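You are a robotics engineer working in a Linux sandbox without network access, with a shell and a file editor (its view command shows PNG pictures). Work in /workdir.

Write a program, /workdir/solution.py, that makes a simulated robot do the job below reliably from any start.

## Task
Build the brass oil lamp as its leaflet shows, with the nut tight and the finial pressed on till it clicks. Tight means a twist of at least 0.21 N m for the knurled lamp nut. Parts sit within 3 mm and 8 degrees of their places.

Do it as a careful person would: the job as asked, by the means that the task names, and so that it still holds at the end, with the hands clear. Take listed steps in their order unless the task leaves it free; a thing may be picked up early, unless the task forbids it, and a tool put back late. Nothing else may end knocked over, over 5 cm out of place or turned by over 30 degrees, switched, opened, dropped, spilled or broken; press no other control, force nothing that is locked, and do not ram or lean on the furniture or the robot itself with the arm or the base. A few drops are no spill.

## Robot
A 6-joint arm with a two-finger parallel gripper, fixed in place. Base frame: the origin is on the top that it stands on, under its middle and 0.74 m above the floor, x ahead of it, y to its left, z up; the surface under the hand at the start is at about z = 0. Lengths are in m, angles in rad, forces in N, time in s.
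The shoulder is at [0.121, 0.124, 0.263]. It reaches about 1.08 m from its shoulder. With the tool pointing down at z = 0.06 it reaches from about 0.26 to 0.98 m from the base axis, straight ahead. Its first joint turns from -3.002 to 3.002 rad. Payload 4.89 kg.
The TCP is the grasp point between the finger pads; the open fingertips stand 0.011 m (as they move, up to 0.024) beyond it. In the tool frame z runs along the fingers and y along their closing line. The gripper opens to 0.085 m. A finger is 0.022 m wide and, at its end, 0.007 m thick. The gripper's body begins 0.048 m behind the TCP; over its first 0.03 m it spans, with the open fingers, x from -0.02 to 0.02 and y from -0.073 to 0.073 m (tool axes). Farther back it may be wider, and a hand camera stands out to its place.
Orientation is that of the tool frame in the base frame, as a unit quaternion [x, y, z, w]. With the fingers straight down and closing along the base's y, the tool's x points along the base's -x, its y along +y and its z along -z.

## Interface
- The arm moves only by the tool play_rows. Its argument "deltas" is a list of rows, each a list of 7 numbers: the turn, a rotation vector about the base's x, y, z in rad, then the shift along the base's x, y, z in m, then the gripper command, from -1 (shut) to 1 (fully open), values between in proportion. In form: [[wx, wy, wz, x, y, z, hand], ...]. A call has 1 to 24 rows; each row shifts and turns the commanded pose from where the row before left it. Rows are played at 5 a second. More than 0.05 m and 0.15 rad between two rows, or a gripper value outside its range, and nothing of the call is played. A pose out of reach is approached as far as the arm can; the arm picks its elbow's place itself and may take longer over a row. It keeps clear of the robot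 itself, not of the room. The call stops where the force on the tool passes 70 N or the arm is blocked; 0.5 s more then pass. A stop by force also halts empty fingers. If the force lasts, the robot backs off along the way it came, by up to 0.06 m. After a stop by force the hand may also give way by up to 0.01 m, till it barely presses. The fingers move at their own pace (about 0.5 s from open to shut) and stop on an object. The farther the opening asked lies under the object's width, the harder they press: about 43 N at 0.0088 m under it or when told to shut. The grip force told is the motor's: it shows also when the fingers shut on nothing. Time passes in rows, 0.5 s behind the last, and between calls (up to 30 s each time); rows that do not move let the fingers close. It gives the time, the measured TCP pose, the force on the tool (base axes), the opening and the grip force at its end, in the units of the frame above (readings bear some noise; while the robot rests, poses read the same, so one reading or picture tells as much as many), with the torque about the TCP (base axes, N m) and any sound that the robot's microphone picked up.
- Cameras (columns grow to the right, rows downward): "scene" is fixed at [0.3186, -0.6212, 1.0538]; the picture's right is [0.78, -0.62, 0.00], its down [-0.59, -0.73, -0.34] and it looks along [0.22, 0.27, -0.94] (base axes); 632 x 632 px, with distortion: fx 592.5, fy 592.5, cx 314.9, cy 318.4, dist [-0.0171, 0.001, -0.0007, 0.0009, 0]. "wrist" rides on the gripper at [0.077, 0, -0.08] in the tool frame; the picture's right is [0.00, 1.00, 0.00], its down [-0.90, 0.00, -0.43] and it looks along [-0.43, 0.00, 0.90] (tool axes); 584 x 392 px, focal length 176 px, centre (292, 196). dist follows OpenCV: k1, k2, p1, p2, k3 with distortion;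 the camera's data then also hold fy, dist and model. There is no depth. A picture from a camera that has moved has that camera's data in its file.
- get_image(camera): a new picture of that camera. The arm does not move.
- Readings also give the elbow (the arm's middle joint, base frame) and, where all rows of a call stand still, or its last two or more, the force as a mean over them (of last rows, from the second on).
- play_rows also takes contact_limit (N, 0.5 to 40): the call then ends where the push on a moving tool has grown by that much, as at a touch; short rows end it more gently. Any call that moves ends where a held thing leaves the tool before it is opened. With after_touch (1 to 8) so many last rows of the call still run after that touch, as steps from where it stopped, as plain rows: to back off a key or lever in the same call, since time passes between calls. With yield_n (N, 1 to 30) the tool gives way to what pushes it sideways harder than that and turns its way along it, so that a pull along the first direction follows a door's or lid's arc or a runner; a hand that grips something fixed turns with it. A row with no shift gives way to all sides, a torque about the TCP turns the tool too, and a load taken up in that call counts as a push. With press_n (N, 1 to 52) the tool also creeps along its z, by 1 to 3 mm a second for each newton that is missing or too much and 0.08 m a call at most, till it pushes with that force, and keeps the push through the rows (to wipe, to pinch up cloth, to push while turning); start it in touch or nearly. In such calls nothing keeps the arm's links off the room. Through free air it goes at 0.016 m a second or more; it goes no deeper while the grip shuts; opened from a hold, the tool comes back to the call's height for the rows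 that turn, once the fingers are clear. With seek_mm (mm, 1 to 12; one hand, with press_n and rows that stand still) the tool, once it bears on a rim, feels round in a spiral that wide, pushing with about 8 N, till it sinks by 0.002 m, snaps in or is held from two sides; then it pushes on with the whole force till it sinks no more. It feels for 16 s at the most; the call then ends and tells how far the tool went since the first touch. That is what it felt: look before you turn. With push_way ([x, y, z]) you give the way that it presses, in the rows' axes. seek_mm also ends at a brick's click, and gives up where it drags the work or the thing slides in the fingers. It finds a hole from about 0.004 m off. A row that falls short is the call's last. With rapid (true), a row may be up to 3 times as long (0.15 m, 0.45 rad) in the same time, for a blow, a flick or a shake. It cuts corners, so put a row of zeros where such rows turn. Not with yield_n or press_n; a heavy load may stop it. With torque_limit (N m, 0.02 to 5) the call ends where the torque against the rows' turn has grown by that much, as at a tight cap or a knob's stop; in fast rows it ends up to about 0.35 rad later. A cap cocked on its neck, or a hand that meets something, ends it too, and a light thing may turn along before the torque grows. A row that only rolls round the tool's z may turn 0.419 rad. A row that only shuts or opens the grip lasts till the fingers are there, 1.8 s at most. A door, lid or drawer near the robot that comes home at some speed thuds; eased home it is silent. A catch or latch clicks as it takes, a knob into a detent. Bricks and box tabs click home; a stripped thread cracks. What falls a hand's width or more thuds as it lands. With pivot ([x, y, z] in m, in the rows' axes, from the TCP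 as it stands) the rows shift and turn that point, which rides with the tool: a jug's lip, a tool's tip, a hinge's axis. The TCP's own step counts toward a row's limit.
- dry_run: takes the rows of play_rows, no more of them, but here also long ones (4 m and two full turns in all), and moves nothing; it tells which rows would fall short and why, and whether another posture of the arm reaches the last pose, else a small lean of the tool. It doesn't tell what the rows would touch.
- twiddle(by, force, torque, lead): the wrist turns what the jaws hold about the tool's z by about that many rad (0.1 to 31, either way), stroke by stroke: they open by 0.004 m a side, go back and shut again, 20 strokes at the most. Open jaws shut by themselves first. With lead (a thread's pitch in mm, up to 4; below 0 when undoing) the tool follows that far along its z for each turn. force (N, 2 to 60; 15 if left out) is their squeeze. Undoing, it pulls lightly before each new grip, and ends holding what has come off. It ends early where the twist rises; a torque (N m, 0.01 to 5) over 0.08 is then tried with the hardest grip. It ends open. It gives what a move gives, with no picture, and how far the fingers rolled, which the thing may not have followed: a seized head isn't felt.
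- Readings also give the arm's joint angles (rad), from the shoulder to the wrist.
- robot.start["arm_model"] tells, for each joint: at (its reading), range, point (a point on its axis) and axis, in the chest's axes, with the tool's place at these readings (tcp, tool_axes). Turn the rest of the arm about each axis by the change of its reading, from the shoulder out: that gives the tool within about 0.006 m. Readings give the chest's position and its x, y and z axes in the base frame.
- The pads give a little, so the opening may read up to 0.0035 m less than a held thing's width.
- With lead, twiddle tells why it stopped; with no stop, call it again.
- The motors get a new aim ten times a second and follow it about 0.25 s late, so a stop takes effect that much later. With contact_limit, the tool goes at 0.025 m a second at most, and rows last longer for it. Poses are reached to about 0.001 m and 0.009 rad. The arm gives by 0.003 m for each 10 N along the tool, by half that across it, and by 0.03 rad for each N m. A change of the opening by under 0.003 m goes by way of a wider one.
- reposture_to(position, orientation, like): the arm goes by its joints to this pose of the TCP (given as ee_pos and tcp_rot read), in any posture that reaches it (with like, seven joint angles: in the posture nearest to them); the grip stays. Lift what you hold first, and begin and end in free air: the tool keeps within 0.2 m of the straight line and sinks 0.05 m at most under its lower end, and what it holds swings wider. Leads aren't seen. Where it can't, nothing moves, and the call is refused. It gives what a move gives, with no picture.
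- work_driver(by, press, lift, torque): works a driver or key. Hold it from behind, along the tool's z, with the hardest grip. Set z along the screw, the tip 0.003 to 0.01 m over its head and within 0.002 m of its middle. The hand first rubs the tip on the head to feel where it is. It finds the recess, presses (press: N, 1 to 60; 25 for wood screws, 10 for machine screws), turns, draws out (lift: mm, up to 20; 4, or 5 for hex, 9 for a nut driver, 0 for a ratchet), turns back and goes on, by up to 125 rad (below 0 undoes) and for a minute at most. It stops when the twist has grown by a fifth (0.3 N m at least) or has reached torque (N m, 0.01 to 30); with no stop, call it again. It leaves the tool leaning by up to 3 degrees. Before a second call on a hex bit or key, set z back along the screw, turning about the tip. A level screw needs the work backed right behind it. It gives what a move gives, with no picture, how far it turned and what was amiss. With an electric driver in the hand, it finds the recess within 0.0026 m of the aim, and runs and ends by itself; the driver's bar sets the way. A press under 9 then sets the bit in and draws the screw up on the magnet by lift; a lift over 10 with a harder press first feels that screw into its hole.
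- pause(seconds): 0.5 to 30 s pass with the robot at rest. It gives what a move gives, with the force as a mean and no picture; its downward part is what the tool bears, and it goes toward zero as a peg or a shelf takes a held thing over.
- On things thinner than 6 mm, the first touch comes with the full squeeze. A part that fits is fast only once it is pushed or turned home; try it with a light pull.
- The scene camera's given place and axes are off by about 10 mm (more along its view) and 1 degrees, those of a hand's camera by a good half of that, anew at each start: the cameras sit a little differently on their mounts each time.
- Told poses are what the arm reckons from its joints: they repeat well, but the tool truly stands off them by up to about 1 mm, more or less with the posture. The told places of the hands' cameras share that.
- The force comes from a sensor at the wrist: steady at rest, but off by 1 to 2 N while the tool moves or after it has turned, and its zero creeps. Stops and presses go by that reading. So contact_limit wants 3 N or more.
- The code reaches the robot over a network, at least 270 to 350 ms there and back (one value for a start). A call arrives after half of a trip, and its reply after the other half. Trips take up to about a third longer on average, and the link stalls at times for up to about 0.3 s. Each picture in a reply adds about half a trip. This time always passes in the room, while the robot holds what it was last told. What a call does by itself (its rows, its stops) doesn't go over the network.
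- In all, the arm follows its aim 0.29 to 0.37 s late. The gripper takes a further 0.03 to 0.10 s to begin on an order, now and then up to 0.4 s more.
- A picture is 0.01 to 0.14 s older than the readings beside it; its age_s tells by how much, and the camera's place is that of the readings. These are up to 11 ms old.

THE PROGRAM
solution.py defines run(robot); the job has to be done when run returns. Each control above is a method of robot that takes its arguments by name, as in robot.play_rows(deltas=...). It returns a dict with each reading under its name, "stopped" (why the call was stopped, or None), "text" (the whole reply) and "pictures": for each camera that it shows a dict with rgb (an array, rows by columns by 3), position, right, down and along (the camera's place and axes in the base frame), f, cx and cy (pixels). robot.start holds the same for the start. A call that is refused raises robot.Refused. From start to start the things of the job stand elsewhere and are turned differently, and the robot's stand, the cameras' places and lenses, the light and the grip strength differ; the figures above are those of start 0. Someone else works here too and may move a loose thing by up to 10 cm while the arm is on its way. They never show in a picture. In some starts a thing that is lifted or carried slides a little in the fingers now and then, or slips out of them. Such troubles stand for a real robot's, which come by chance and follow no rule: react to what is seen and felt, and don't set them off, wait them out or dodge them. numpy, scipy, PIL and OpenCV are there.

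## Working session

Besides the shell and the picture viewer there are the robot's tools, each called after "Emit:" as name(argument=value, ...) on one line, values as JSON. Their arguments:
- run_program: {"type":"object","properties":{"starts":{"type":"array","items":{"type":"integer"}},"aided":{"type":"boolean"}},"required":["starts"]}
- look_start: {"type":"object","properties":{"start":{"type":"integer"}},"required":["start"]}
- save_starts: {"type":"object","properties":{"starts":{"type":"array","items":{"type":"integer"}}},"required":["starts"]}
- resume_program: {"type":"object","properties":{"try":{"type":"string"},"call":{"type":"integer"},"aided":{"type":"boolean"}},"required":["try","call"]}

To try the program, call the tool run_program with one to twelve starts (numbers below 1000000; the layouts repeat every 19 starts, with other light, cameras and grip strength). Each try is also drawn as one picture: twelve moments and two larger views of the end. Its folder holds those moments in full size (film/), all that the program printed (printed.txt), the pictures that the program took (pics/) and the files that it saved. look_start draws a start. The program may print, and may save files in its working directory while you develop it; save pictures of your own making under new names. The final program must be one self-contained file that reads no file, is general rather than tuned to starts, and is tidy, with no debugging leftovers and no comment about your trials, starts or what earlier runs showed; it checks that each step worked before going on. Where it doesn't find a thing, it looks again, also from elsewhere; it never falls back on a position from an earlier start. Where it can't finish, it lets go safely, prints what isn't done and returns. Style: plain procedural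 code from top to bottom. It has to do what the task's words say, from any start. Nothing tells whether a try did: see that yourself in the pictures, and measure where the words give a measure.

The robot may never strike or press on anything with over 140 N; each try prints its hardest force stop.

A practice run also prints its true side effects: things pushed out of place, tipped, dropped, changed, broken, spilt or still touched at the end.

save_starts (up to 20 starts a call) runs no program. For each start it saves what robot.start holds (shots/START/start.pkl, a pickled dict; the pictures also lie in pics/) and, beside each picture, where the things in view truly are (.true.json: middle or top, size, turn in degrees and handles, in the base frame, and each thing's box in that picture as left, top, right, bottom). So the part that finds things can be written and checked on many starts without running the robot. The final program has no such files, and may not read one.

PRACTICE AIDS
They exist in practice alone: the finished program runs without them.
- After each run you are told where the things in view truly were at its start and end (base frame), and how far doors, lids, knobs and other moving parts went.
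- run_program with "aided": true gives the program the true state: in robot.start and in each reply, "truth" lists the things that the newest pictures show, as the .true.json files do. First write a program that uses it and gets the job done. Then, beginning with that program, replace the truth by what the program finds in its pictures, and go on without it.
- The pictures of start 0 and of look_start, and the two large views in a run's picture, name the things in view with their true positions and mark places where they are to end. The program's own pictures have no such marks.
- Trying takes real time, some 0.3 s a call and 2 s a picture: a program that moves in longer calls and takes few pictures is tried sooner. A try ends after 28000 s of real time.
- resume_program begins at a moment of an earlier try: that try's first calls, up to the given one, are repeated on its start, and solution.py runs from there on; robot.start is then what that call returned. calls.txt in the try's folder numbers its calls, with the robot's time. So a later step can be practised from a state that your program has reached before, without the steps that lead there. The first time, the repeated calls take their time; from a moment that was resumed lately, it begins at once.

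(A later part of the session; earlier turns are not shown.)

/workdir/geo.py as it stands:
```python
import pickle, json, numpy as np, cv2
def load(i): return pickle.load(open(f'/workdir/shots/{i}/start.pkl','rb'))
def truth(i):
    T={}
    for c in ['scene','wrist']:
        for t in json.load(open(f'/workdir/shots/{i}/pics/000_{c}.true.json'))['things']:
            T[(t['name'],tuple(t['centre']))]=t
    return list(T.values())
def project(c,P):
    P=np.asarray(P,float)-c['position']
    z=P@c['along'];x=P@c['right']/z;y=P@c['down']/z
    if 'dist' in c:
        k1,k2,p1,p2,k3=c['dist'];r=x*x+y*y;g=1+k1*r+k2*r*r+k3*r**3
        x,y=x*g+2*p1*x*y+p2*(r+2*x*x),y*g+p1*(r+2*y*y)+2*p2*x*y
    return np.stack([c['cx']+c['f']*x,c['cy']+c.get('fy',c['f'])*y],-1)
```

View /workdir/v/top.png

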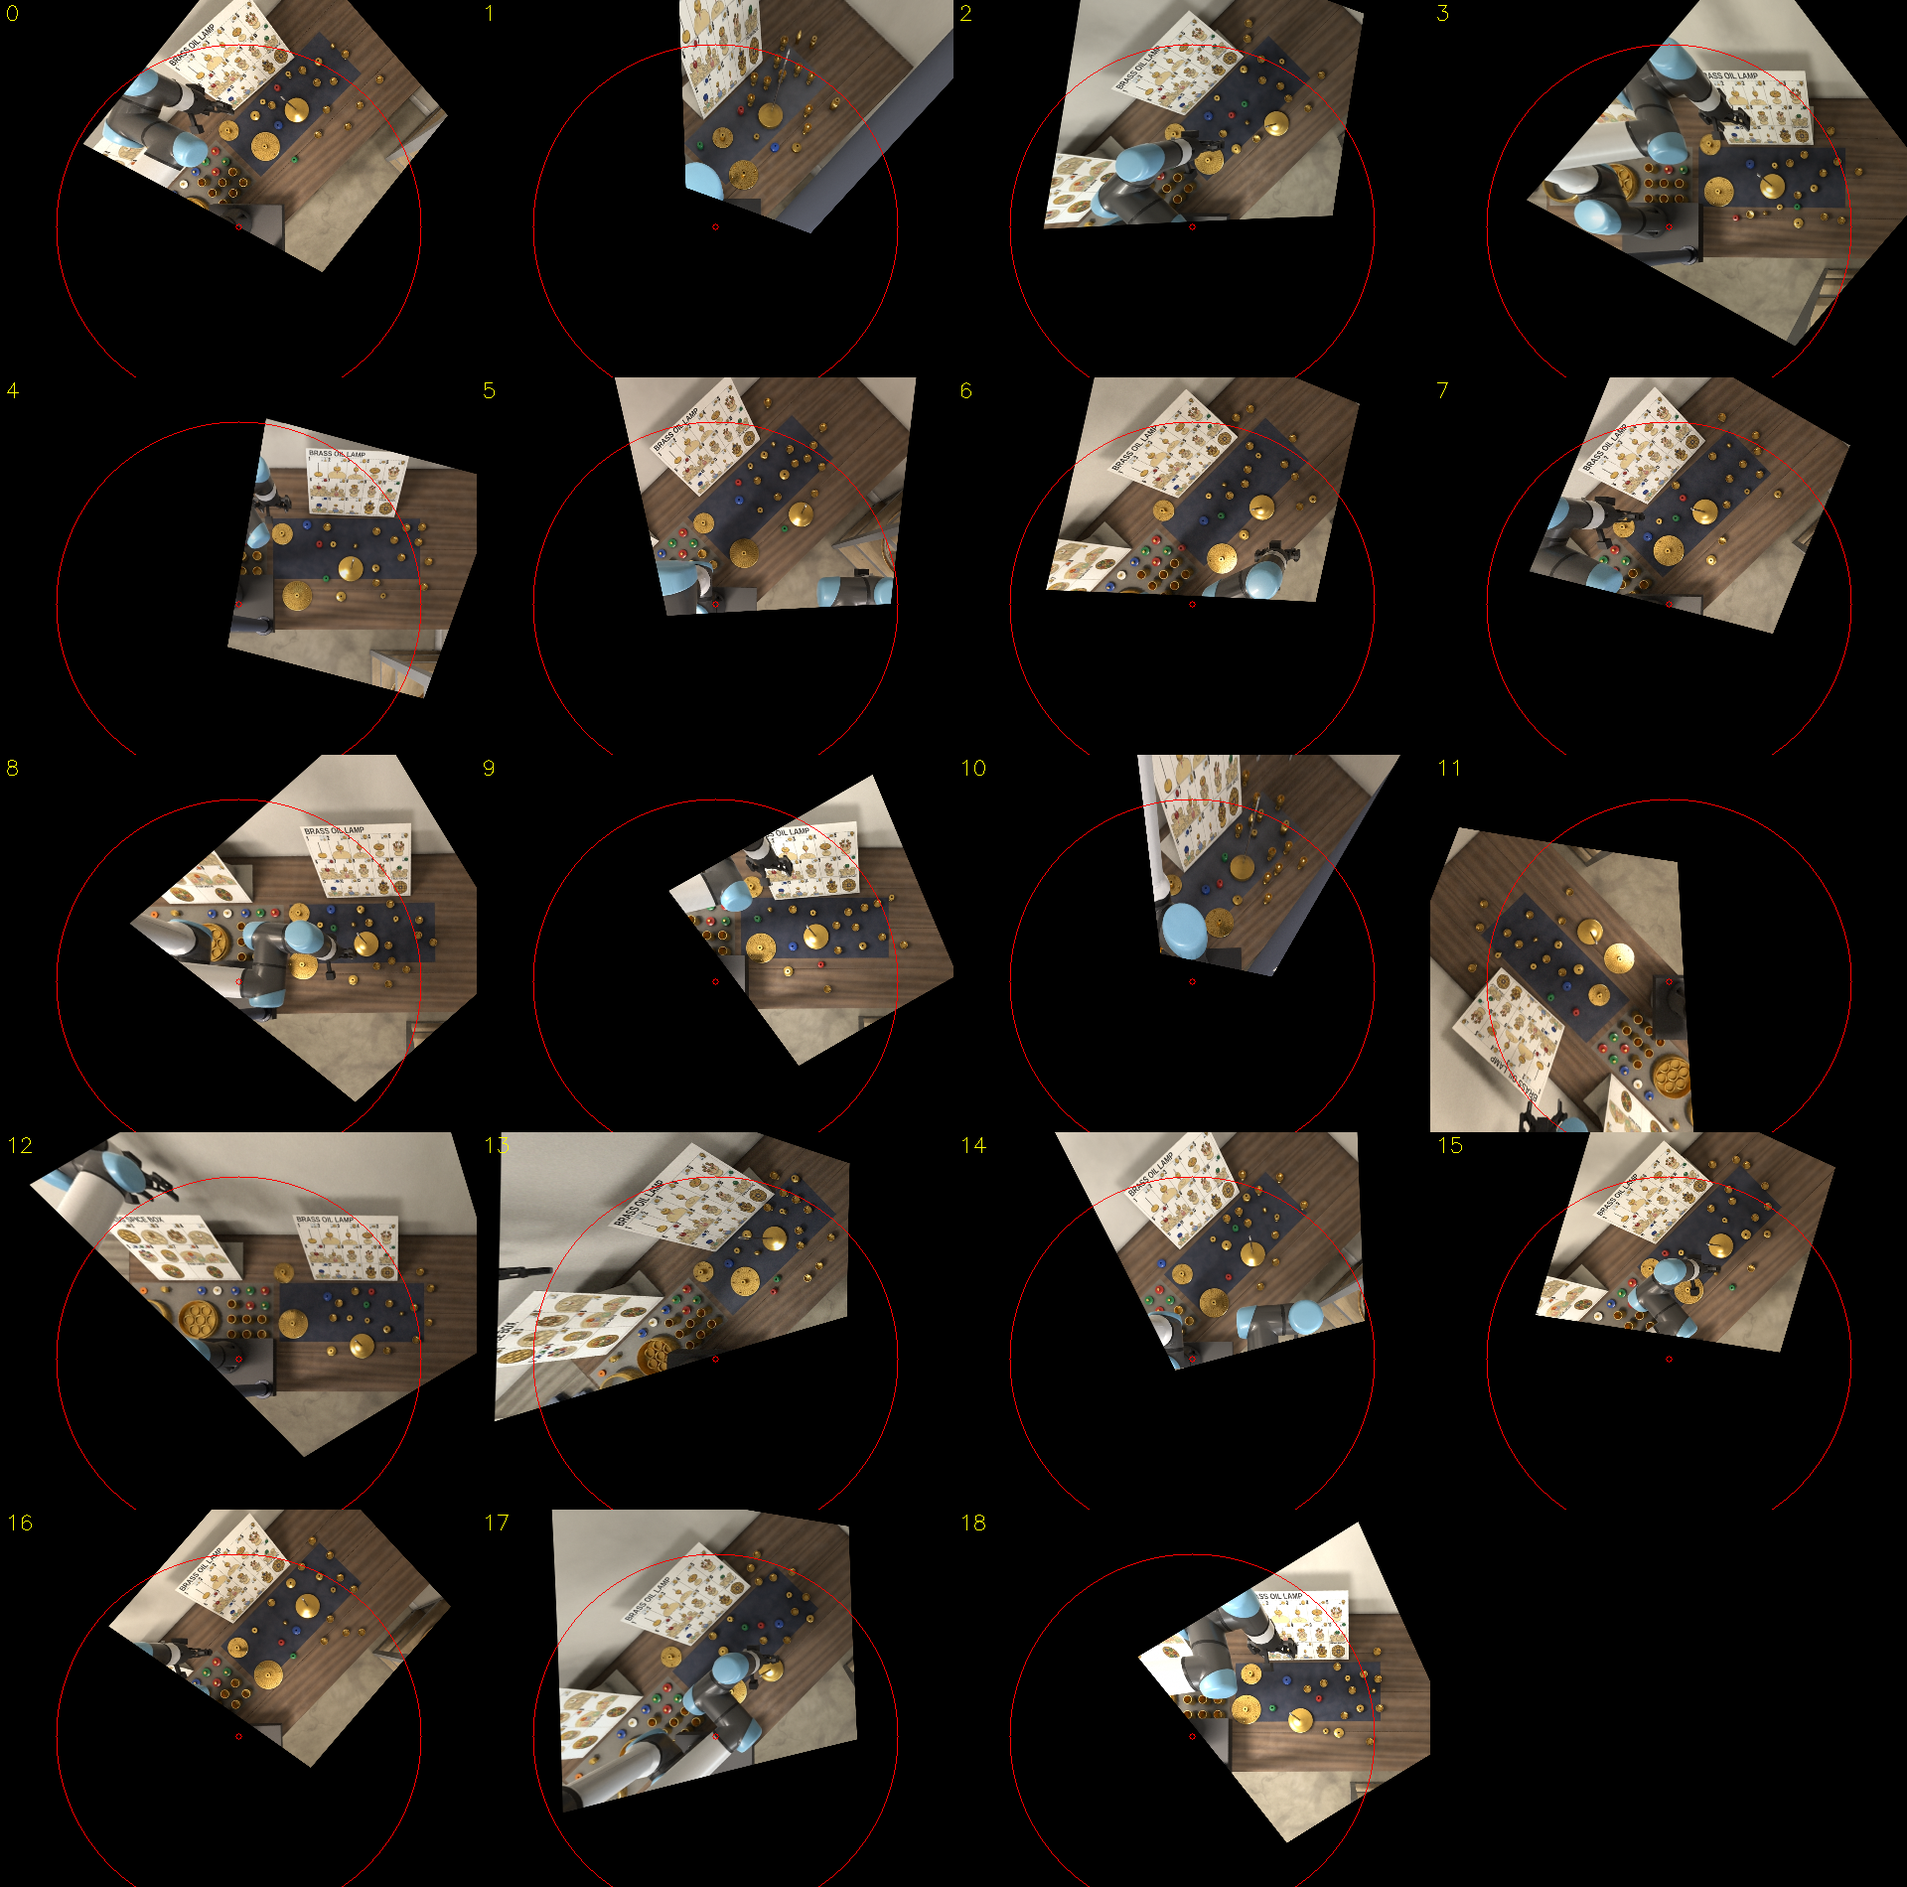

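```bash
cd /workdir; cat > lib0.py <<'E'
import numpy as np, pickle, time, os
from scipy.spatial.transform import Rotation as Rot
S={}
def pose(r): return np.array(r['ee_pos']), Rot.from_quat(r['tcp_rot']).as_matrix()
def orient(yaw, lean=0.0):
    # yaw: azimuth of the side on which the camera stands; lean>0: fingers point toward that side (camera on top)
    x=np.array([np.cos(yaw),np.sin(yaw),0]); z=np.array([0,0,-1.0])
    x,z=x*np.cos(lean)-z*np.sin(lean), z*np.cos(lean)+x*np.sin(lean)
    return np.stack([x,np.cross(z,x),z],1)
def init(robot):
    S['robot']=robot; S['r']=robot.start; S['g']=1.0 if robot.start['grip_width']>0.08 else -1.0; S['log']=[]
def brief(r,tag=''):
    print(tag,'t',r['time'],'p',r['ee_pos'],'F',r['wrist_force'],'T',r['wrist_torque'],'w',r['grip_width'],'ff',r['finger_force'],'stop',r['stopped'], {k:v for k,v in r.items() if k not in ('time','ee_pos','wrist_force','wrist_torque','grip_width','finger_force','stopped','text','pictures','truth','tcp_rot','joint angles','elbow','chest position','chest axes','arm_model')})
def play(rows,**kw):
    r=S['robot'].play_rows(deltas=[[float(a) for a in x] for x in rows],**kw); S['r']=r; S['g']=rows[-1][6]; return r
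def move(p=None,R=None,g=None,step=0.04,turn=0.13,**kw):
    p0,R0=pose(S['r']); p=p0 if p is None else np.array(p,float); R=R0 if R is None else R
    g=S['g'] if g is None else g
    w=Rot.from_matrix(R@R0.T).as_rotvec(); d=p-p0
    n=int(max(1,np.ceil(np.linalg.norm(d)/step),np.ceil(np.linalg.norm(w)/turn)))
    rows=[list(w/n)+list(d/n)+[g]]*n
    for k in range(0,n,24):
        r=play(rows[k:k+24],**kw)
        if r['stopped']: break
    return r
def grip(g): return play([[0]*6+[g]]*2)
def gw(w): return float(np.clip(w/0.085*2-1,-1,1))
def snap(name,cam='wrist'):
    r=S['robot'].get_image(camera=cam)
    pic=dict(r['pictures'][cam]); 
    S['log'].append(dict(name=name,cam=cam,pic=pic,r={k:v for k,v in S['r'].items() if k!='pictures'},truth=r.get('truth')))
    pickle.dump(S['log'],open('log.pkl','wb'))
    return r
E
cat > head.py <<'E'
E
cat > exp1.py <<'E'
def run(robot):
    init(robot); print(os.getcwd()); print(robot.start.keys()); print(len(robot.start['truth']), str(robot.start['truth'])[:600])
    p,R=pose(robot.start)
    t=time.time(); r=move(p+[0,0,0.02]); print(time.time()-t, r.keys(), r['pictures'].keys()); print(r['text'])
    t=time.time(); r=snap('a'); print(time.time()-t, r.keys(), r['text'])
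    t=time.time(); r=robot.pause(seconds=0.5); print(time.time()-t, r['text'])
    print(robot.dry_run(deltas=[[0,0,0,0.6,0,-0.2,1]])['text'])
    foot=np.array([0.617,-0.26])
    R=orient(np.pi)
    def view(name,target,dist,yaw,lean):
        R=orient(yaw,lean)
        along=R@np.array([-0.432,0,0.902]); c=np.array(target)-along*dist
        p=c-R@np.array([0.077,0,-0.08])
        q,_=pose(S['r'])
        move([q[0],q[1],0.27]); move([p[0],p[1],0.27],R); r=move(p,R); brief(r,name); snap(name)
    view('tier',[0.435,-0.095,0.008],0.13,np.pi,-0.2)
    view('stier',[0.517,0.095,0.008],0.125,np.pi,-0.2)
    view('collar',[0.591,-0.046,0.007],0.125,np.pi,-0.2)
    view('nut',[0.66,-0.09,0.007],0.14,np.pi,-0.2)
    view('cup',[0.489,-0.37,0.014],0.12,np.pi,-0.2)
    view('rod',[0.617,-0.26,0.19],0.14,np.pi,-0.2)
    view('bal',[0.85,-0.374,0.016],0.13,np.pi,-0.2)
E
cat lib0.py exp1.py > solution.py
```

```text
(no output)
```

Emit:
run_program(starts=[0], aided=true)

```text
start 0: the program ran to its end; ended at 47 s after 32 calls; force stops 0; side effects: none; picture: runs/002_start0/film.png
truly, at the start (base frame, m): lamp foot middle [0.617, -0.26, 0.1], turned -45.0 degrees; wide brass collar middle [0.591, -0.046, 0.007], turned 96.0 degrees; large baluster middle [0.85, -0.374, 0.016], turned 67.0 degrees; large lamp tier middle [0.435, -0.095, 0.008], turned -42.0 degrees; oil cup middle [0.808, -0.295, 0.014], turned 137.0 degrees; oil cup middle [0.757, -0.676, 0.014], turned -58.0 degrees; oil cup middle [0.613, -0.413, 0.014], turned 125.0 degrees; oil cup middle [0.489, -0.37, 0.014], turned 88.0 degrees; oil cup middle [0.633, -0.578, 0.014], turned -145.0 degrees; oil cup middle [0.751, -0.45, 0.014], turned -72.0 degrees; red enamel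 bead middle [0.729, -0.162, 0.009], turned -81.0 degrees; small baluster middle [0.792, -0.222, 0.012], turned 155.0 degrees; small lamp tier middle [0.517, 0.095, 0.008], turned -35.0 degrees; oil cup middle [0.637, -0.141, 0.014], turned -5.0 degrees; oil cup middle [0.746, -0.367, 0.014], turned -115.0 degrees; oil cup middle [0.882, -0.507, 0.014], turned -158.0 degrees
truly, at the end (base frame, m): lamp foot middle [0.617, -0.26, 0.1], turned -45.0 degrees; wide brass collar middle [0.591, -0.046, 0.007], turned 96.0 degrees; large baluster middle [0.85, -0.374, 0.016], turned 67.0 degrees; large lamp tier middle [0.435, -0.095, 0.008], turned -42.0 degrees; oil cup middle [0.808, -0.295, 0.014], turned 137.0 degrees; oil cup middle [0.757, -0.676, 0.014], turned -58.0 degrees; oil cup middle [0.613, -0.413, 0.014], turned 125.0 degrees; oil cup middle [0.489, -0.37, 0.014], turned 88.0 degrees; oil cup middle [0.633, -0.578, 0.014], turned -145.0 degrees; oil cup middle [0.751, -0.45, 0.014], turned -72.0 degrees; red enamel bead middle [0.729, -0.162, 0.009], turned -81.0 degrees; small baluster middle [0.792, -0.222, 0.012], turned 155.0 degrees; small lamp tier middle [0.517, 0.095, 0.008], turned -35.0 degrees; oil cup middle [0.746, -0.367, 0.014], turned -115.0 degrees; oil cup middle [0.882, -0.507, 0.014], turned -158.0 degrees; oil cup middle [0.528, -0.518, 0.014], turned 69.0 degrees
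s', 'tcp_rot', 'wrist_force', 'wrist_torque', 'grip_width', 'finger_force', 'joint angles', 'elbow', "joints allow a turn about the tool's z of", 'chest position', 'chest axes', 'truth', 'pictures']) dict_keys([])
time: 1.0
ee_pos: [0.5232, -0.0803, 0.3371]
tcp_rot: [-0.002, 1.0, -0.001, 0.001]
wrist_force: [0.3, -0.2, -0.4]
wrist_torque: [0.04, 0.05, 0.0]
grip_width: 0.0852
finger_force: 0.1
joint angles: [-0.461, -0.063, 0.0, 1.913, 1.854, 1.571, -0.463]
elbow: [0.0391, 0.018, 0.6871]
joints allow a turn about the tool's z of: [3.491, -2.443]
chest position: [-0.0001, 0.0, 0.2629]
chest axes: [[1.0, 0.0, 0.0], [0.0, 1.0, 0.0], [0.0, 0.0, 1.0]]
0.608325719833374 dict_keys(['stopped', 'text', 'taken', 'truth', 'pictures']) taken
0.5323765277862549 time: 2.8
ee_pos: [0.5233, -0.0803, 0.3371]
tcp_rot: [-0.002, 1.0, -0.001, 0.001]
wrist_force: [0.5, -0.6, -0.2]
mean force: [0.43, -0.31, -0.22]
wrist_torque: [0.11, 0.07, 0.0]
grip_width: 0.0852
finger_force: 0.1
joint angles: [-0.461, -0.061, 0.0, 1.913, 1.852, 1.571, -0.463]
elbow: [0.04, 0.0181, 0.687]
chest position: [-0.0001, 0.0, 0.2629]
chest axes: [[1.0, 0.0, 0.0], [0.0, 1.0, 0.0], [0.0, 0.0, 1.0]]
would fall short: row 1 (row 1: joint 3 at its end (1 is at the shoulder); short by 0.165 m and 0.0 rad; no clear posture reaches the last pose from here)
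tier t 7.8 p [0.4483, -0.0952, 0.0493] F [0.3, -0.8, 0.0] T [0.13, 0.06, 0.05] w 0.0852 ff 0.1 stop None {"joints allow a turn about the tool's z of": [3.665, -2.269]}
stier t 14.6 p [0.5332, 0.0944, 0.0442] F [0.6, -0.7, -0.9] T [0.14, 0.1, 0.04] w 0.0852 ff 0.1 stop None {"joints allow a turn about the tool's z of": [3.142, -2.967]}
collar t 21.1 p [0.6072, -0.0454, 0.0433] F [0.4, -0.5, 0.1] T [0.09, 0.09, 0.03] w 0.0852 ff 0.1 stop None {"joints allow a turn about the tool's z of": [3.316, -2.618]}
nut t 27.3 p [0.667, -0.09, 0.0555] F [0.0, -0.6, 0.3] T [0.1, 0.05, 0.03] w 0.0852 ff 0.0 stop None {"joints allow a turn about the tool's z of": [3.316, -2.618]}
cup t 34.7 p [0.5085, -0.3699, 0.0463] F [0.0, -0.8, 0.4] T [0.13, 0.04, 0.06] w 0.0852 ff 0.0 stop None {"joints allow a turn about the tool's z of": [4.014, -1.92]}
rod t 40.2 p [0.6234, -0.2607, 0.2388] F [0.1, -0.6, -0.1] T [0.1, 0.03, 0.04] w 0.0852 ff 0.1 stop None {"joints allow a turn about the tool's z of": [3.665, -2.269]}
bal t 46.2 p [0.8633, -0.3737, 0.0576] F [0.4, -0.7, -0.1] T [0.1, 0.07, 0.05] w 0.0852 ff 0.0 stop None {"joints allow a turn about the tool's z of": [3.665, -2.443]}
```

```bash
cd /workdir; ls -R runs/002_start0 | head -50; head -c 1200 runs/002_start0/printed.txt; cat runs/002_start0/calls.txt | head; python3 -c "
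import pickle, numpy as np
from PIL import Image
L=pickle.load(open('runs/002_start0/log.pkl','rb'))
ims=[l['pic']['rgb'] for l in L][1:7]
im=np.vstack([np.hstack(ims[k:k+2]) for k in (0,2,4)])
Image.fromarray(im).resize((int(im.shape[1]*1.5),int(im.shape[0]*1.5)),Image.LANCZOS).save('v/a.png')
"
```

```text
runs/002_start0:
calls.txt
film
film.png
log.pkl
pics
printed.txt
solution.py

runs/002_start0/film:
00_0s.png
01_6s.png
02_6s.png
03_12s.png
04_19s.png
05_25s.png
06_25s.png
07_33s.png
08_39s.png
09_44s.png
10_44s.png
11_47s.png

runs/002_start0/pics:
000_scene.json
000_scene.png
000_wrist.json
000_wrist.png
002_wrist.json
002_wrist.png
009_wrist.json
009_wrist.png
014_wrist.json
014_wrist.png
019_wrist.json
019_wrist.png
024_wrist.json
024_wrist.png
029_wrist.json
029_wrist.png
034_wrist.json
034_wrist.png
039_wrist.json
039_wrist.png
/workdir/runs/002_start0
dict_keys(['stopped', 'text', 'time', 'ee_pos', 'tcp_rot', 'wrist_force', 'wrist_torque', 'grip_width', 'finger_force', 'joint angles', 'elbow', 'chest position', 'chest axes', 'truth', 'pictures', 'arm_model'])
16 [{'name': 'lamp foot', 'centre': [0.617, -0.26, 0.1], 'size': [0.122, 0.122, 0.2], 'yaw': -45.0, 'tilt': 0, 'foot_top_z': [0.0, 0.2]}, {'name': 'wide brass collar', 'centre': [0.591, -0.046, 0.007], 'size': [0.048, 0.048, 0.014], 'yaw': 96.0, 'tilt': 0, 'foot_top_z': [0.0, 0.014]}, {'name': 'large baluster', 'centre': [0.85, -0.374, 0.016], 'size': [0.04, 0.04, 0.032], 'yaw': 67.0, 'tilt': 0, 'foot_top_z': [0.0, 0.032]}, {'name': 'large lamp tier', 'centre': [0.435, -0.095, 0.008], 'size': [0.148, 0.148, 0.016], 'yaw': -42.0, 'tilt': 0, 'foot_top_z': [0.0, 0.016]}, {'name': 'oil cup', 'centre'
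0.4921724796295166 dict_keys(['stopped', 'text', 'time', 'ee_pos', 'tcp_rot', 'wrist_force', 'wrist_torque', 'grip_width', 'finger_force', 'joint angles', 'elbow', "joints allow a turn about the tool's z of", 'chest position', 'chest axes', 'truth', 'pictures']) dict_keys([])
time: 1.0
ee_pos: [0.5232, -0.0803, 0.3371]
tcp_rot: [-0.002, 1.0, -0.001, 0.001]
1 1.0 s play_rows
2 1.3 s get_image
3 2.8 s pause
4 3.1 s dry_run
5 4.4 s play_rows
6 5.7 s play_rows
7 7.8 s play_rows
8 8.1 s get_image
9 10.4 s play_rows
10 12.5 s play_rows
```

View /workdir/v/a.png

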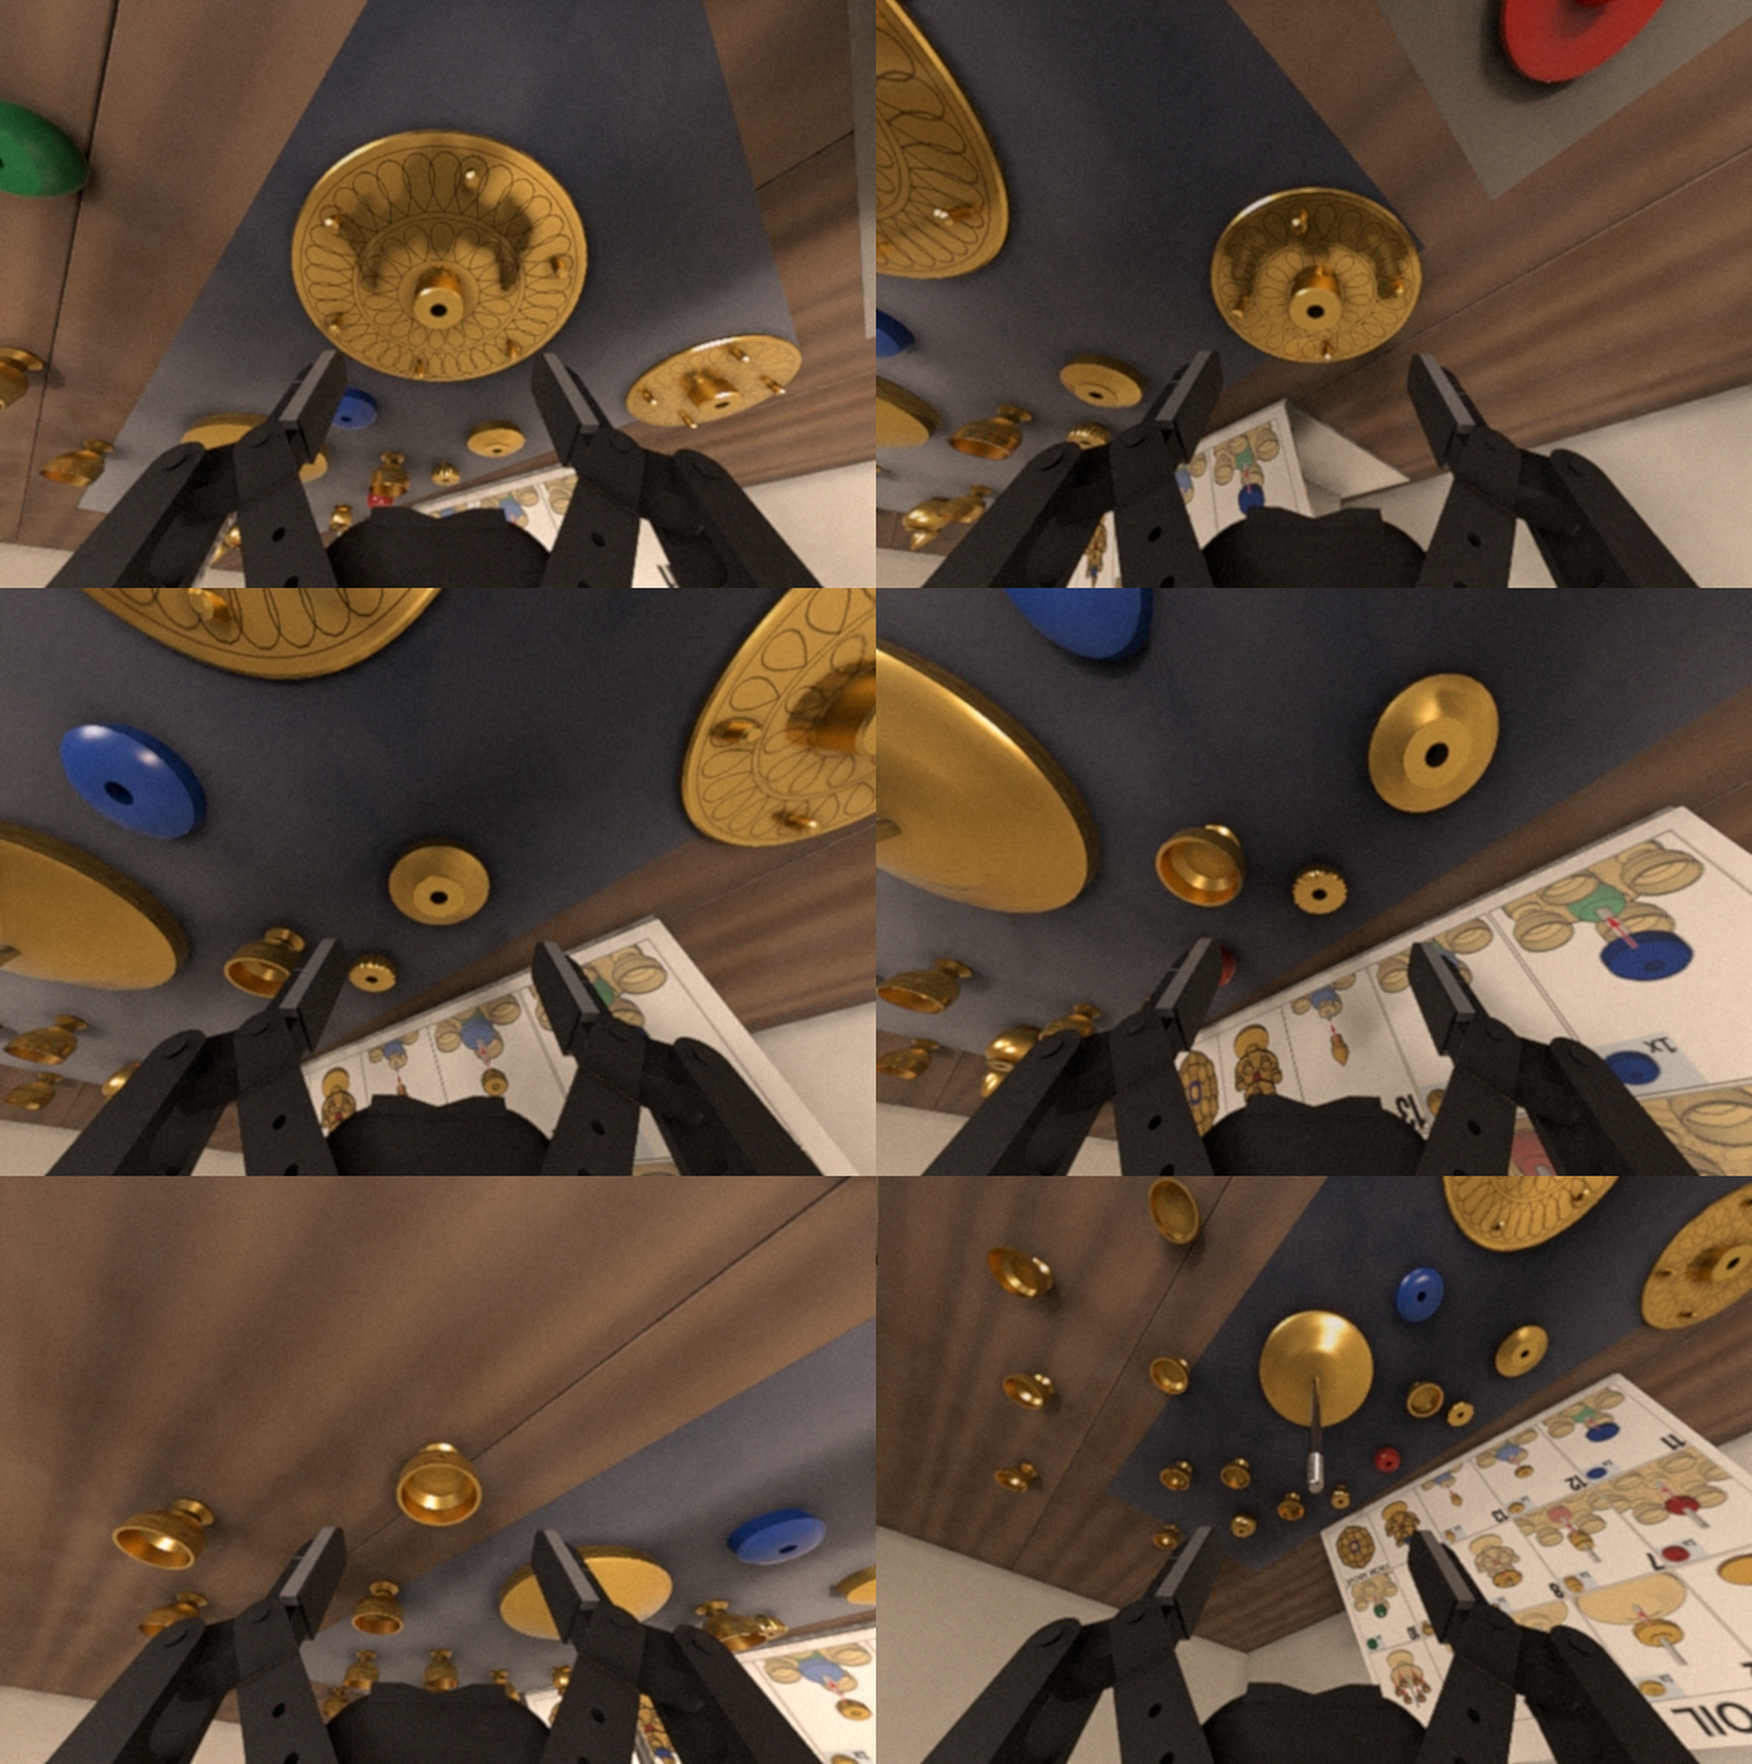

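```bash
cd /workdir; cat > exp2.py <<'E'
def run(robot):
    init(robot)
    c=robot.start['pictures']['scene']
    # show the hand from the side to the scene camera
    az=np.arctan2(c['along'][1],c['along'][0])
    p=np.array([0.36,-0.2,0.33])
    move(p,orient(az+np.pi/2)); brief(S['r']); snap('side','scene')
    move(g=-1); grip(-1); brief(S['r']); snap('sideshut','scene'); snap('shut')
    for w in (0.024,0.036,0.048,0.06):
        grip(gw(w)); brief(S['r'],str(w)); snap('w%g'%w)
    move(p,orient(az+np.pi)); snap('back','scene')
    move(p,orient(az+np.pi/2)); move(p,orient(az+0.2)); brief(S['r']);snap('front','scene')
E
cat lib0.py exp2.py > solution.py
```

```text
(no output)
```

Emit:
run_program(starts=[10], aided=true)

```text
start 10: the program ran to its end; ended at 27 s after 19 calls; force stops 0; side effects: none; picture: runs/003_start10/film.png
truly, at the start (base frame, m): lamp foot middle [0.617, -0.26, 0.1], turned -45.0 degrees; wide brass collar middle [0.456, -0.233, 0.007], turned -44.0 degrees; large baluster middle [0.799, -0.472, 0.016], turned 76.0 degrees; large lamp tier middle [0.347, -0.14, 0.008], turned -67.0 degrees; oil cup middle [0.548, -0.379, 0.014], turned -91.0 degrees; oil cup middle [1.046, -0.283, 0.014], turned 105.0 degrees; oil cup middle [0.698, -0.485, 0.014], turned -30.0 degrees; oil cup middle [0.447, -0.38, 0.014], turned -135.0 degrees; oil cup middle [0.593, -0.435, 0.014], turned 89.0 degrees; oil cup middle [0.62, -0.556, 0.014], turned 93.0 degrees; red enamel bead middle [0.537, -0.145, 0.009], turned -129.0 degrees; small baluster middle [0.868, -0.355, 0.012], turned 93.0 degrees; small lamp tier middle [0.544, 0.099, 0.008], turned 23.0 degrees; oil cup middle [0.922, -0.45, 0.014], turned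 -35.0 degrees; oil cup middle [0.668, -0.403, 0.014], turned 80.0 degrees; oil cup middle [0.788, -0.243, 0.014], turned 11.0 degrees
truly, at the end (base frame, m): lamp foot middle [0.617, -0.26, 0.1], turned -45.0 degrees; wide brass collar middle [0.456, -0.233, 0.007], turned -44.0 degrees; large baluster middle [0.799, -0.472, 0.016], turned 76.0 degrees; large lamp tier middle [0.347, -0.14, 0.008], turned -67.0 degrees; oil cup middle [0.548, -0.379, 0.014], turned -91.0 degrees; oil cup middle [0.698, -0.485, 0.014], turned -30.0 degrees; oil cup middle [0.447, -0.38, 0.014], turned -135.0 degrees; oil cup middle [0.593, -0.435, 0.014], turned 89.0 degrees; oil cup middle [0.62, -0.556, 0.014], turned 93.0 degrees; red enamel bead middle [0.537, -0.145, 0.009], turned -129.0 degrees; small baluster middle [0.868, -0.355, 0.012], turned 93.0 degrees; small lamp tier middle [0.544, 0.099, 0.008], turned 23.0 degrees; oil cup middle [0.922, -0.45, 0.014], turned -35.0 degrees; oil cup middle [0.668, -0.403, 0.014], turned 80.0 degrees; oil cup middle [0.788, -0.243, 0.014], turned 11.0 degrees; oil cup middle [0.936, -0.334, 0.014], turned 159.0 degrees
 t 3.6 p [0.3593, -0.1994, 0.3299] F [4.7, 2.5, 2.1] T [-0.32, 0.69, 0.1] w 0.0853 ff 0.1 stop None {"joints allow a turn about the tool's z of": [2.269, -3.84]}
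 t 7.2 p [0.3592, -0.1999, 0.3297] F [4.6, 2.1, 1.7] T [-0.28, 0.67, 0.09] w 0.0 ff 32.2 stop None {'mean force': [4.58, 2.17, 1.6], "joints allow a turn about the tool's z of": [2.269, -3.84]}
0.024 t 9.6 p [0.3592, -0.1999, 0.3297] F [4.6, 2.5, 1.7] T [-0.33, 0.68, 0.1] w 0.0239 ff 0.1 stop None {'mean force': [4.71, 2.37, 1.58], "joints allow a turn about the tool's z of": [2.269, -3.84]}
0.036 t 11.6 p [0.3592, -0.1999, 0.3297] F [4.9, 2.5, 1.9] T [-0.35, 0.73, 0.11] w 0.0359 ff 0.1 stop None {'mean force': [4.82, 2.52, 1.67], "joints allow a turn about the tool's z of": [2.269, -3.84]}
0.048 t 13.4 p [0.3592, -0.1998, 0.3296] F [4.7, 2.5, 1.7] T [-0.33, 0.68, 0.11] w 0.0481 ff 0.1 stop None {'mean force': [4.75, 2.52, 1.65], "joints allow a turn about the tool's z of": [2.269, -3.84]}
0.06 t 15.4 p [0.3592, -0.1998, 0.3296] F [4.8, 2.4, 1.6] T [-0.32, 0.7, 0.11] w 0.0601 ff 0.1 stop None {'mean force': [4.77, 2.53, 1.59], "joints allow a turn about the tool's z of": [2.269, -3.84]}
 t 26.5 p [0.3605, -0.2002, 0.3308] F [5.8, 2.9, 1.5] T [-0.4, 0.85, 0.13] w 0.0601 ff 0.0 stop None {"joints allow a turn about the tool's z of": [0.873, -5.236]}
```

```bash
cd /workdir; python3 -c "
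import pickle, numpy as np,cv2
from geo import *
from PIL import Image
from scipy.spatial.transform import Rotation as Rot
L=pickle.load(open('runs/003_start10/log.pkl','rb'))
ims=[]
for l in L:
    if l['cam']=='scene':
        im=l['pic']['rgb'].copy()
        im=(255*(im/255.)**0.6).astype(np.uint8)
        ims.append(im)
im=np.vstack([np.hstack(ims[k:k+2]) for k in (0,2)])
Image.fromarray(im).save('v/a.png')
"
```

```text
(no output)
```

View /workdir/v/a.png

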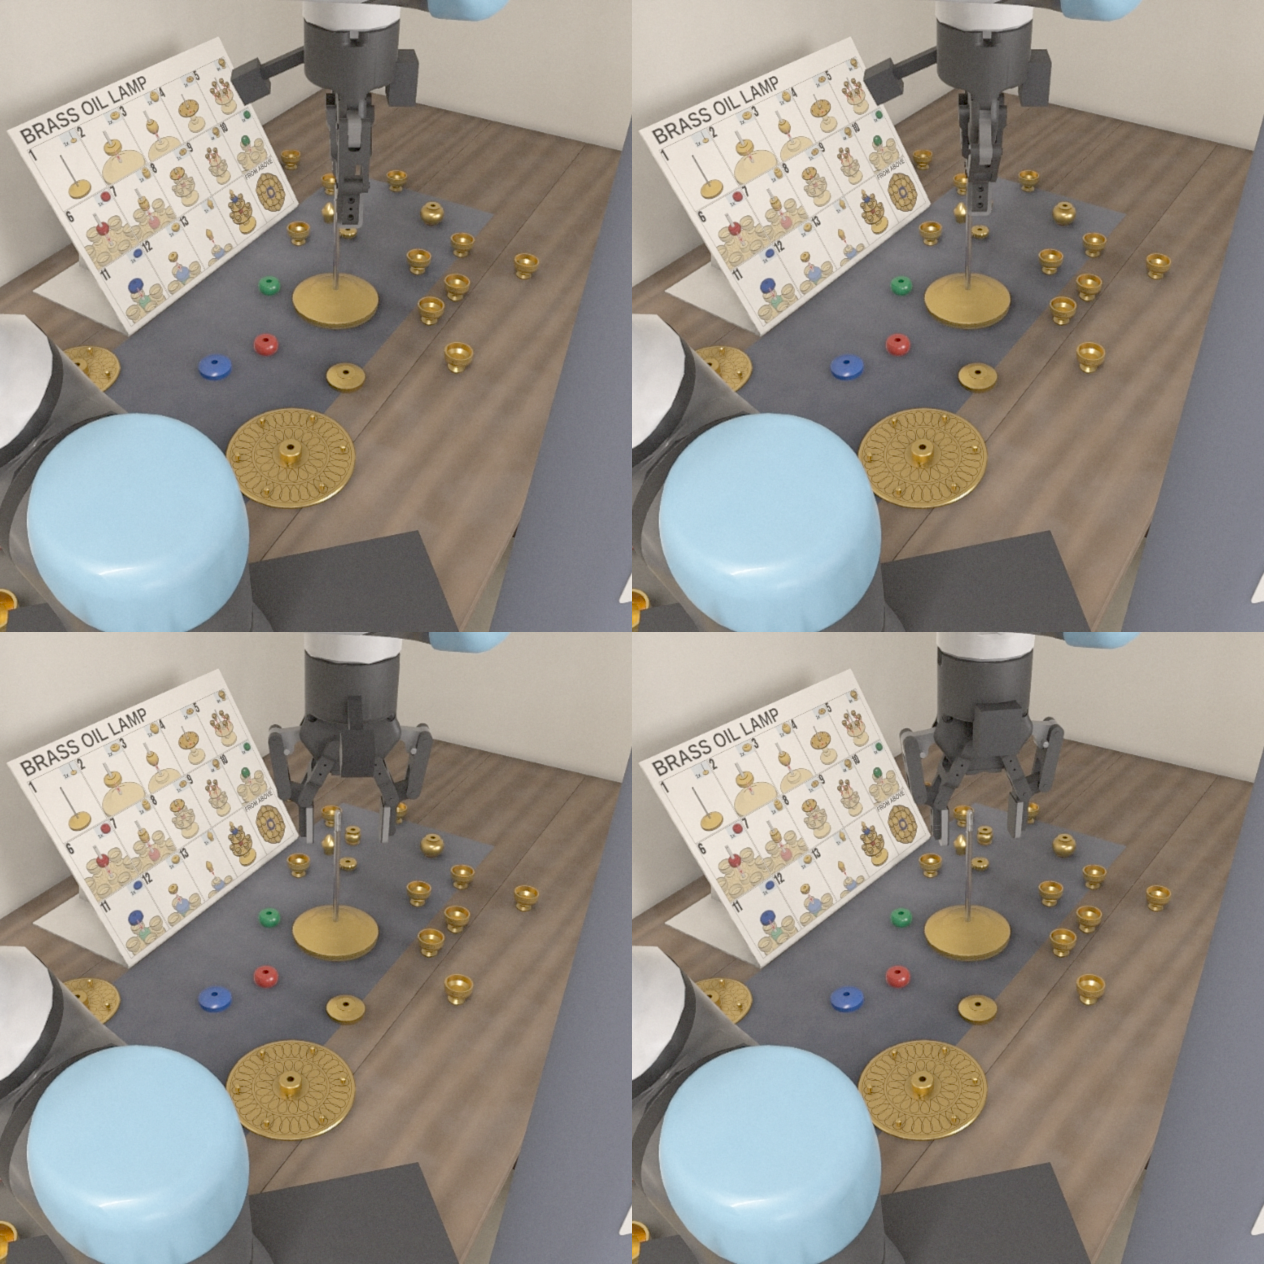

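```bash
cd /workdir; python3 -c "
import pickle, numpy as np,cv2
from geo import *
from PIL import Image
from scipy.spatial.transform import Rotation as Rot
L=pickle.load(open('runs/003_start10/log.pkl','rb'))
ims=[]
for l in L:
    if l['name'] in('sideshut','front'):
        c=l['pic'];p=np.array(l['r']['ee_pos']);R=Rot.from_quat(l['r']['tcp_rot']).as_matrix()
        s=0.00033
        X,Z=np.meshgrid(np.arange(-.13,.13,s),np.arange(-.2,.05,s))
        P=np.stack([X,0*X,Z],-1) if l['name']=='sideshut' else np.stack([0*X,X,Z],-1)
        uv=project(c,P@R.T+p).astype(np.float32)
        im=cv2.remap(c['rgb'],uv[...,0],uv[...,1],cv2.INTER_CUBIC)
        im=(255*(im/255.)**0.5).astype(np.uint8)
        for x in np.arange(-.12,.13,.02):
            u=int((x+.13)/s); im[::3,u]=(255,0,0); cv2.putText(im,'%d'%round(x*1000),(u,12),0,.4,(255,0,0))
        for z in np.arange(-.18,.05,.02):
            u=int((z+.2)/s); im[u,::3]=(255,0,0); cv2.putText(im,'%d'%round(z*1000),(0,u),0,.4,(255,0,0))
        ims.append(im)
Image.fromarray(np.hstack(ims)).save('v/a.png')
"
```

```text
(no output)
```

View /workdir/v/a.png

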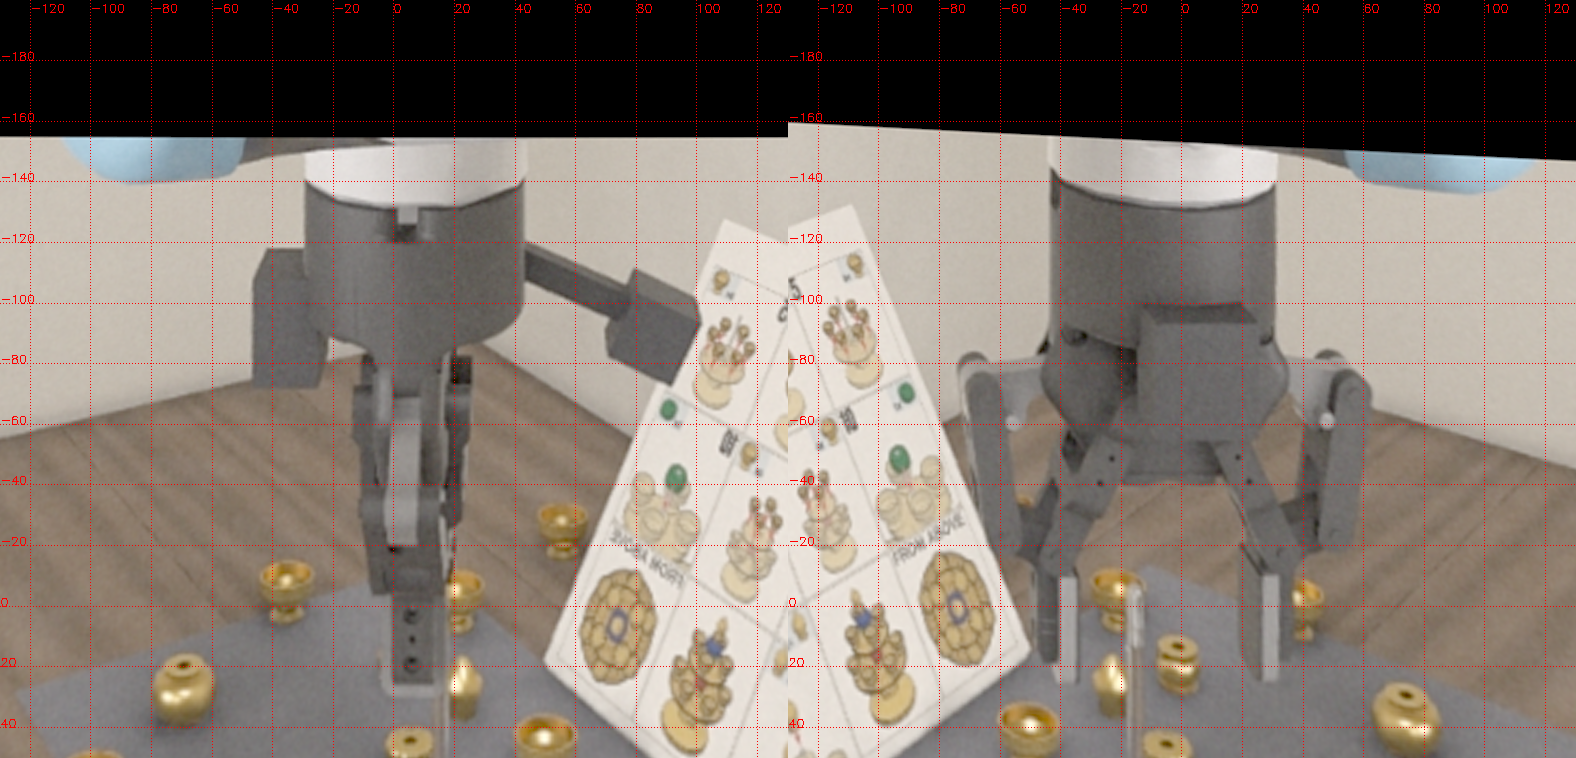

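```bash
cd /workdir; python3 -c "
import pickle, numpy as np,cv2
L=pickle.load(open('runs/002_start0/log.pkl','rb'))
seen={}
for l in L:
    print(l['name'],len(l['truth']))
    for t in l['truth']:
        if t['name']!='oil cup': seen[(t['name'],tuple(t['centre']))]=t
for t in seen.values(): print(t)
"
```

```text
a 16
tier 16
stier 16
collar 16
nut 16
cup 16
rod 16
bal 16
{'name': 'lamp foot', 'centre': [0.617, -0.26, 0.1], 'size': [0.122, 0.122, 0.2], 'yaw': -45.0, 'tilt': 0, 'foot_top_z': [0.0, 0.2]}
{'name': 'wide brass collar', 'centre': [0.591, -0.046, 0.007], 'size': [0.048, 0.048, 0.014], 'yaw': 96.0, 'tilt': 0, 'foot_top_z': [0.0, 0.014]}
{'name': 'large baluster', 'centre': [0.85, -0.374, 0.016], 'size': [0.04, 0.04, 0.032], 'yaw': 67.0, 'tilt': 0, 'foot_top_z': [0.0, 0.032]}
{'name': 'large lamp tier', 'centre': [0.435, -0.095, 0.008], 'size': [0.148, 0.148, 0.016], 'yaw': -42.0, 'tilt': 0, 'foot_top_z': [0.0, 0.016]}
{'name': 'red enamel bead', 'centre': [0.729, -0.162, 0.009], 'size': [0.032, 0.032, 0.017], 'yaw': -81.0, 'tilt': 0, 'foot_top_z': [0.0, 0.017]}
{'name': 'small baluster', 'centre': [0.792, -0.222, 0.012], 'size': [0.028, 0.028, 0.024], 'yaw': 155.0, 'tilt': 0, 'foot_top_z': [0.0, 0.024]}
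{'name': 'small lamp tier', 'centre': [0.517, 0.095, 0.008], 'size': [0.104, 0.104, 0.016], 'yaw': -35.0, 'tilt': 0, 'foot_top_z': [0.0, 0.016]}
```

```bash
cd /workdir; cat >> geo.py <<'E'
def ray(c,uv):
    uv=np.asarray(uv,float)
    x=(uv[...,0]-c['cx'])/c['f'];y=(uv[...,1]-c['cy'])/c.get('fy',c['f'])
    if 'dist' in c:
        q=cv2.undistortPoints(np.stack([x,y],-1).reshape(-1,1,2),np.eye(3),np.array(c['dist'])).reshape(uv.shape);x,y=q[...,0],q[...,1]
    return c['along']+x[...,None]*c['right']+y[...,None]*c['down']
def hit(c,uv,z):
    d=ray(c,uv); return c['position']+d*((z-c['position'][2])/d[...,2])[...,None]
E
python3 -c "
from geo import *
c=load(0)['pictures']['scene']
T=[t for t in truth(0) if 'foot' not in t['name']]
T=json.load(open('shots/0/pics/000_scene.true.json'))['things'][1:]
uv=np.array([[(t['box'][0]+t['box'][2])/2,(t['box'][1]+t['box'][3])/2] for t in T]);P=np.array([t['centre'] for t in T])
Q=hit(c,uv,P[:,2]);A=np.linalg.lstsq(np.c_[Q[:,:2],np.ones(len(Q))],P[:,:2],rcond=None)[0]
print((Q-P).round(3)[:4])
for n,u,z in [('green',(233,353),.009),('blue',(281,269),.007),('nut',(304,209),.007),('finial',(526,253),.015)]:
    print(n,(np.r_[hit(c,np.array(u),z)[:2],1]@A).round(3))
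"

```

```text
[[ 0.026 -0.043 -0.   ]
 [ 0.03  -0.033  0.   ]
 [ 0.028 -0.047  0.   ]
 [ 0.032 -0.031  0.   ]]
green [ 0.368 -0.239]
blue [ 0.542 -0.16 ]
nut [ 0.661 -0.084]
finial [ 0.929 -0.446]
```

```bash
cd /workdir; cat >> lib0.py <<'E'
CAM=np.array([0.077,0,-0.08])
def cam_to(c,yaw,lean,safe=0.27):
    R=orient(yaw,lean); p=np.array(c)-R@CAM
    q,_=pose(S['r'])
    if safe:
        move([q[0],q[1],max(safe,q[2])]); move([p[0],p[1],max(safe,p[2])],R)
    r=move(p,R); r=play([[0]*6+[S['g']]])
    return r
E
cat > exp3.py <<'E'
def run(robot):
    init(robot)
    parts=dict(green=(0.368,-0.239),blue=(0.542,-0.16),nut=(0.661,-0.084),collar=(0.591,-0.046),red=(0.729,-0.162),sbal=(0.792,-0.222),lbal=(0.85,-0.374),finial=(0.929,-0.446),cup=(0.489,-0.37),ltier=(0.435,-0.095),stier=(0.517,0.095))
    for n,xy in parts.items():
        xy=np.array(xy)
        az=np.arctan2(xy[1],xy[0]-0.06)
        if n in ('blue',): az+=0.5
        if n in ('nut','red','sbal','collar'): az-=0.3
        u=np.array([np.cos(az),np.sin(az)])
        if n in('finial','lbal','sbal'):
            cam_to([*(xy-0.04*u),0.135],az+np.pi,0.0); brief(S['r'],n); snap(n+'_top')
            cam_to([*(xy-0.08*u),0.105],az+np.pi,-0.2,0); brief(S['r'],n); snap(n+'_side')
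            continue
        cam_to([*xy,0.135],az+np.pi,0.0); brief(S['r'],n); snap(n+'_top')
        cam_to([*(xy-0.07*u),0.075],az+np.pi,-0.6,0); snap(n+'_side')
        cam_to([*(xy-0.10*u),0.062],az+np.pi,-0.75,0); snap(n+'_side2')
    xy=np.array([0.617,-0.26]); az=-0.4;u=np.array([np.cos(az),np.sin(az)])
    cam_to([*xy,0.33],az+np.pi,0.0); snap('rod_top')
    cam_to([*(xy-0.05*u),0.26],az+np.pi,-0.6,0); snap('rod_side')
    cam_to([*(xy-0.045*u),0.23],az+np.pi,-0.9,0); snap('rod_side2')
    cam_to([*(xy-0.16*u),0.23],az+np.pi,-0.75,0);
    cam_to([*(xy-0.15*u),0.065],az+np.pi,-0.75,0); snap('foot_side')
E
cat lib0.py exp3.py > solution.py
```

```text
(no output)
```

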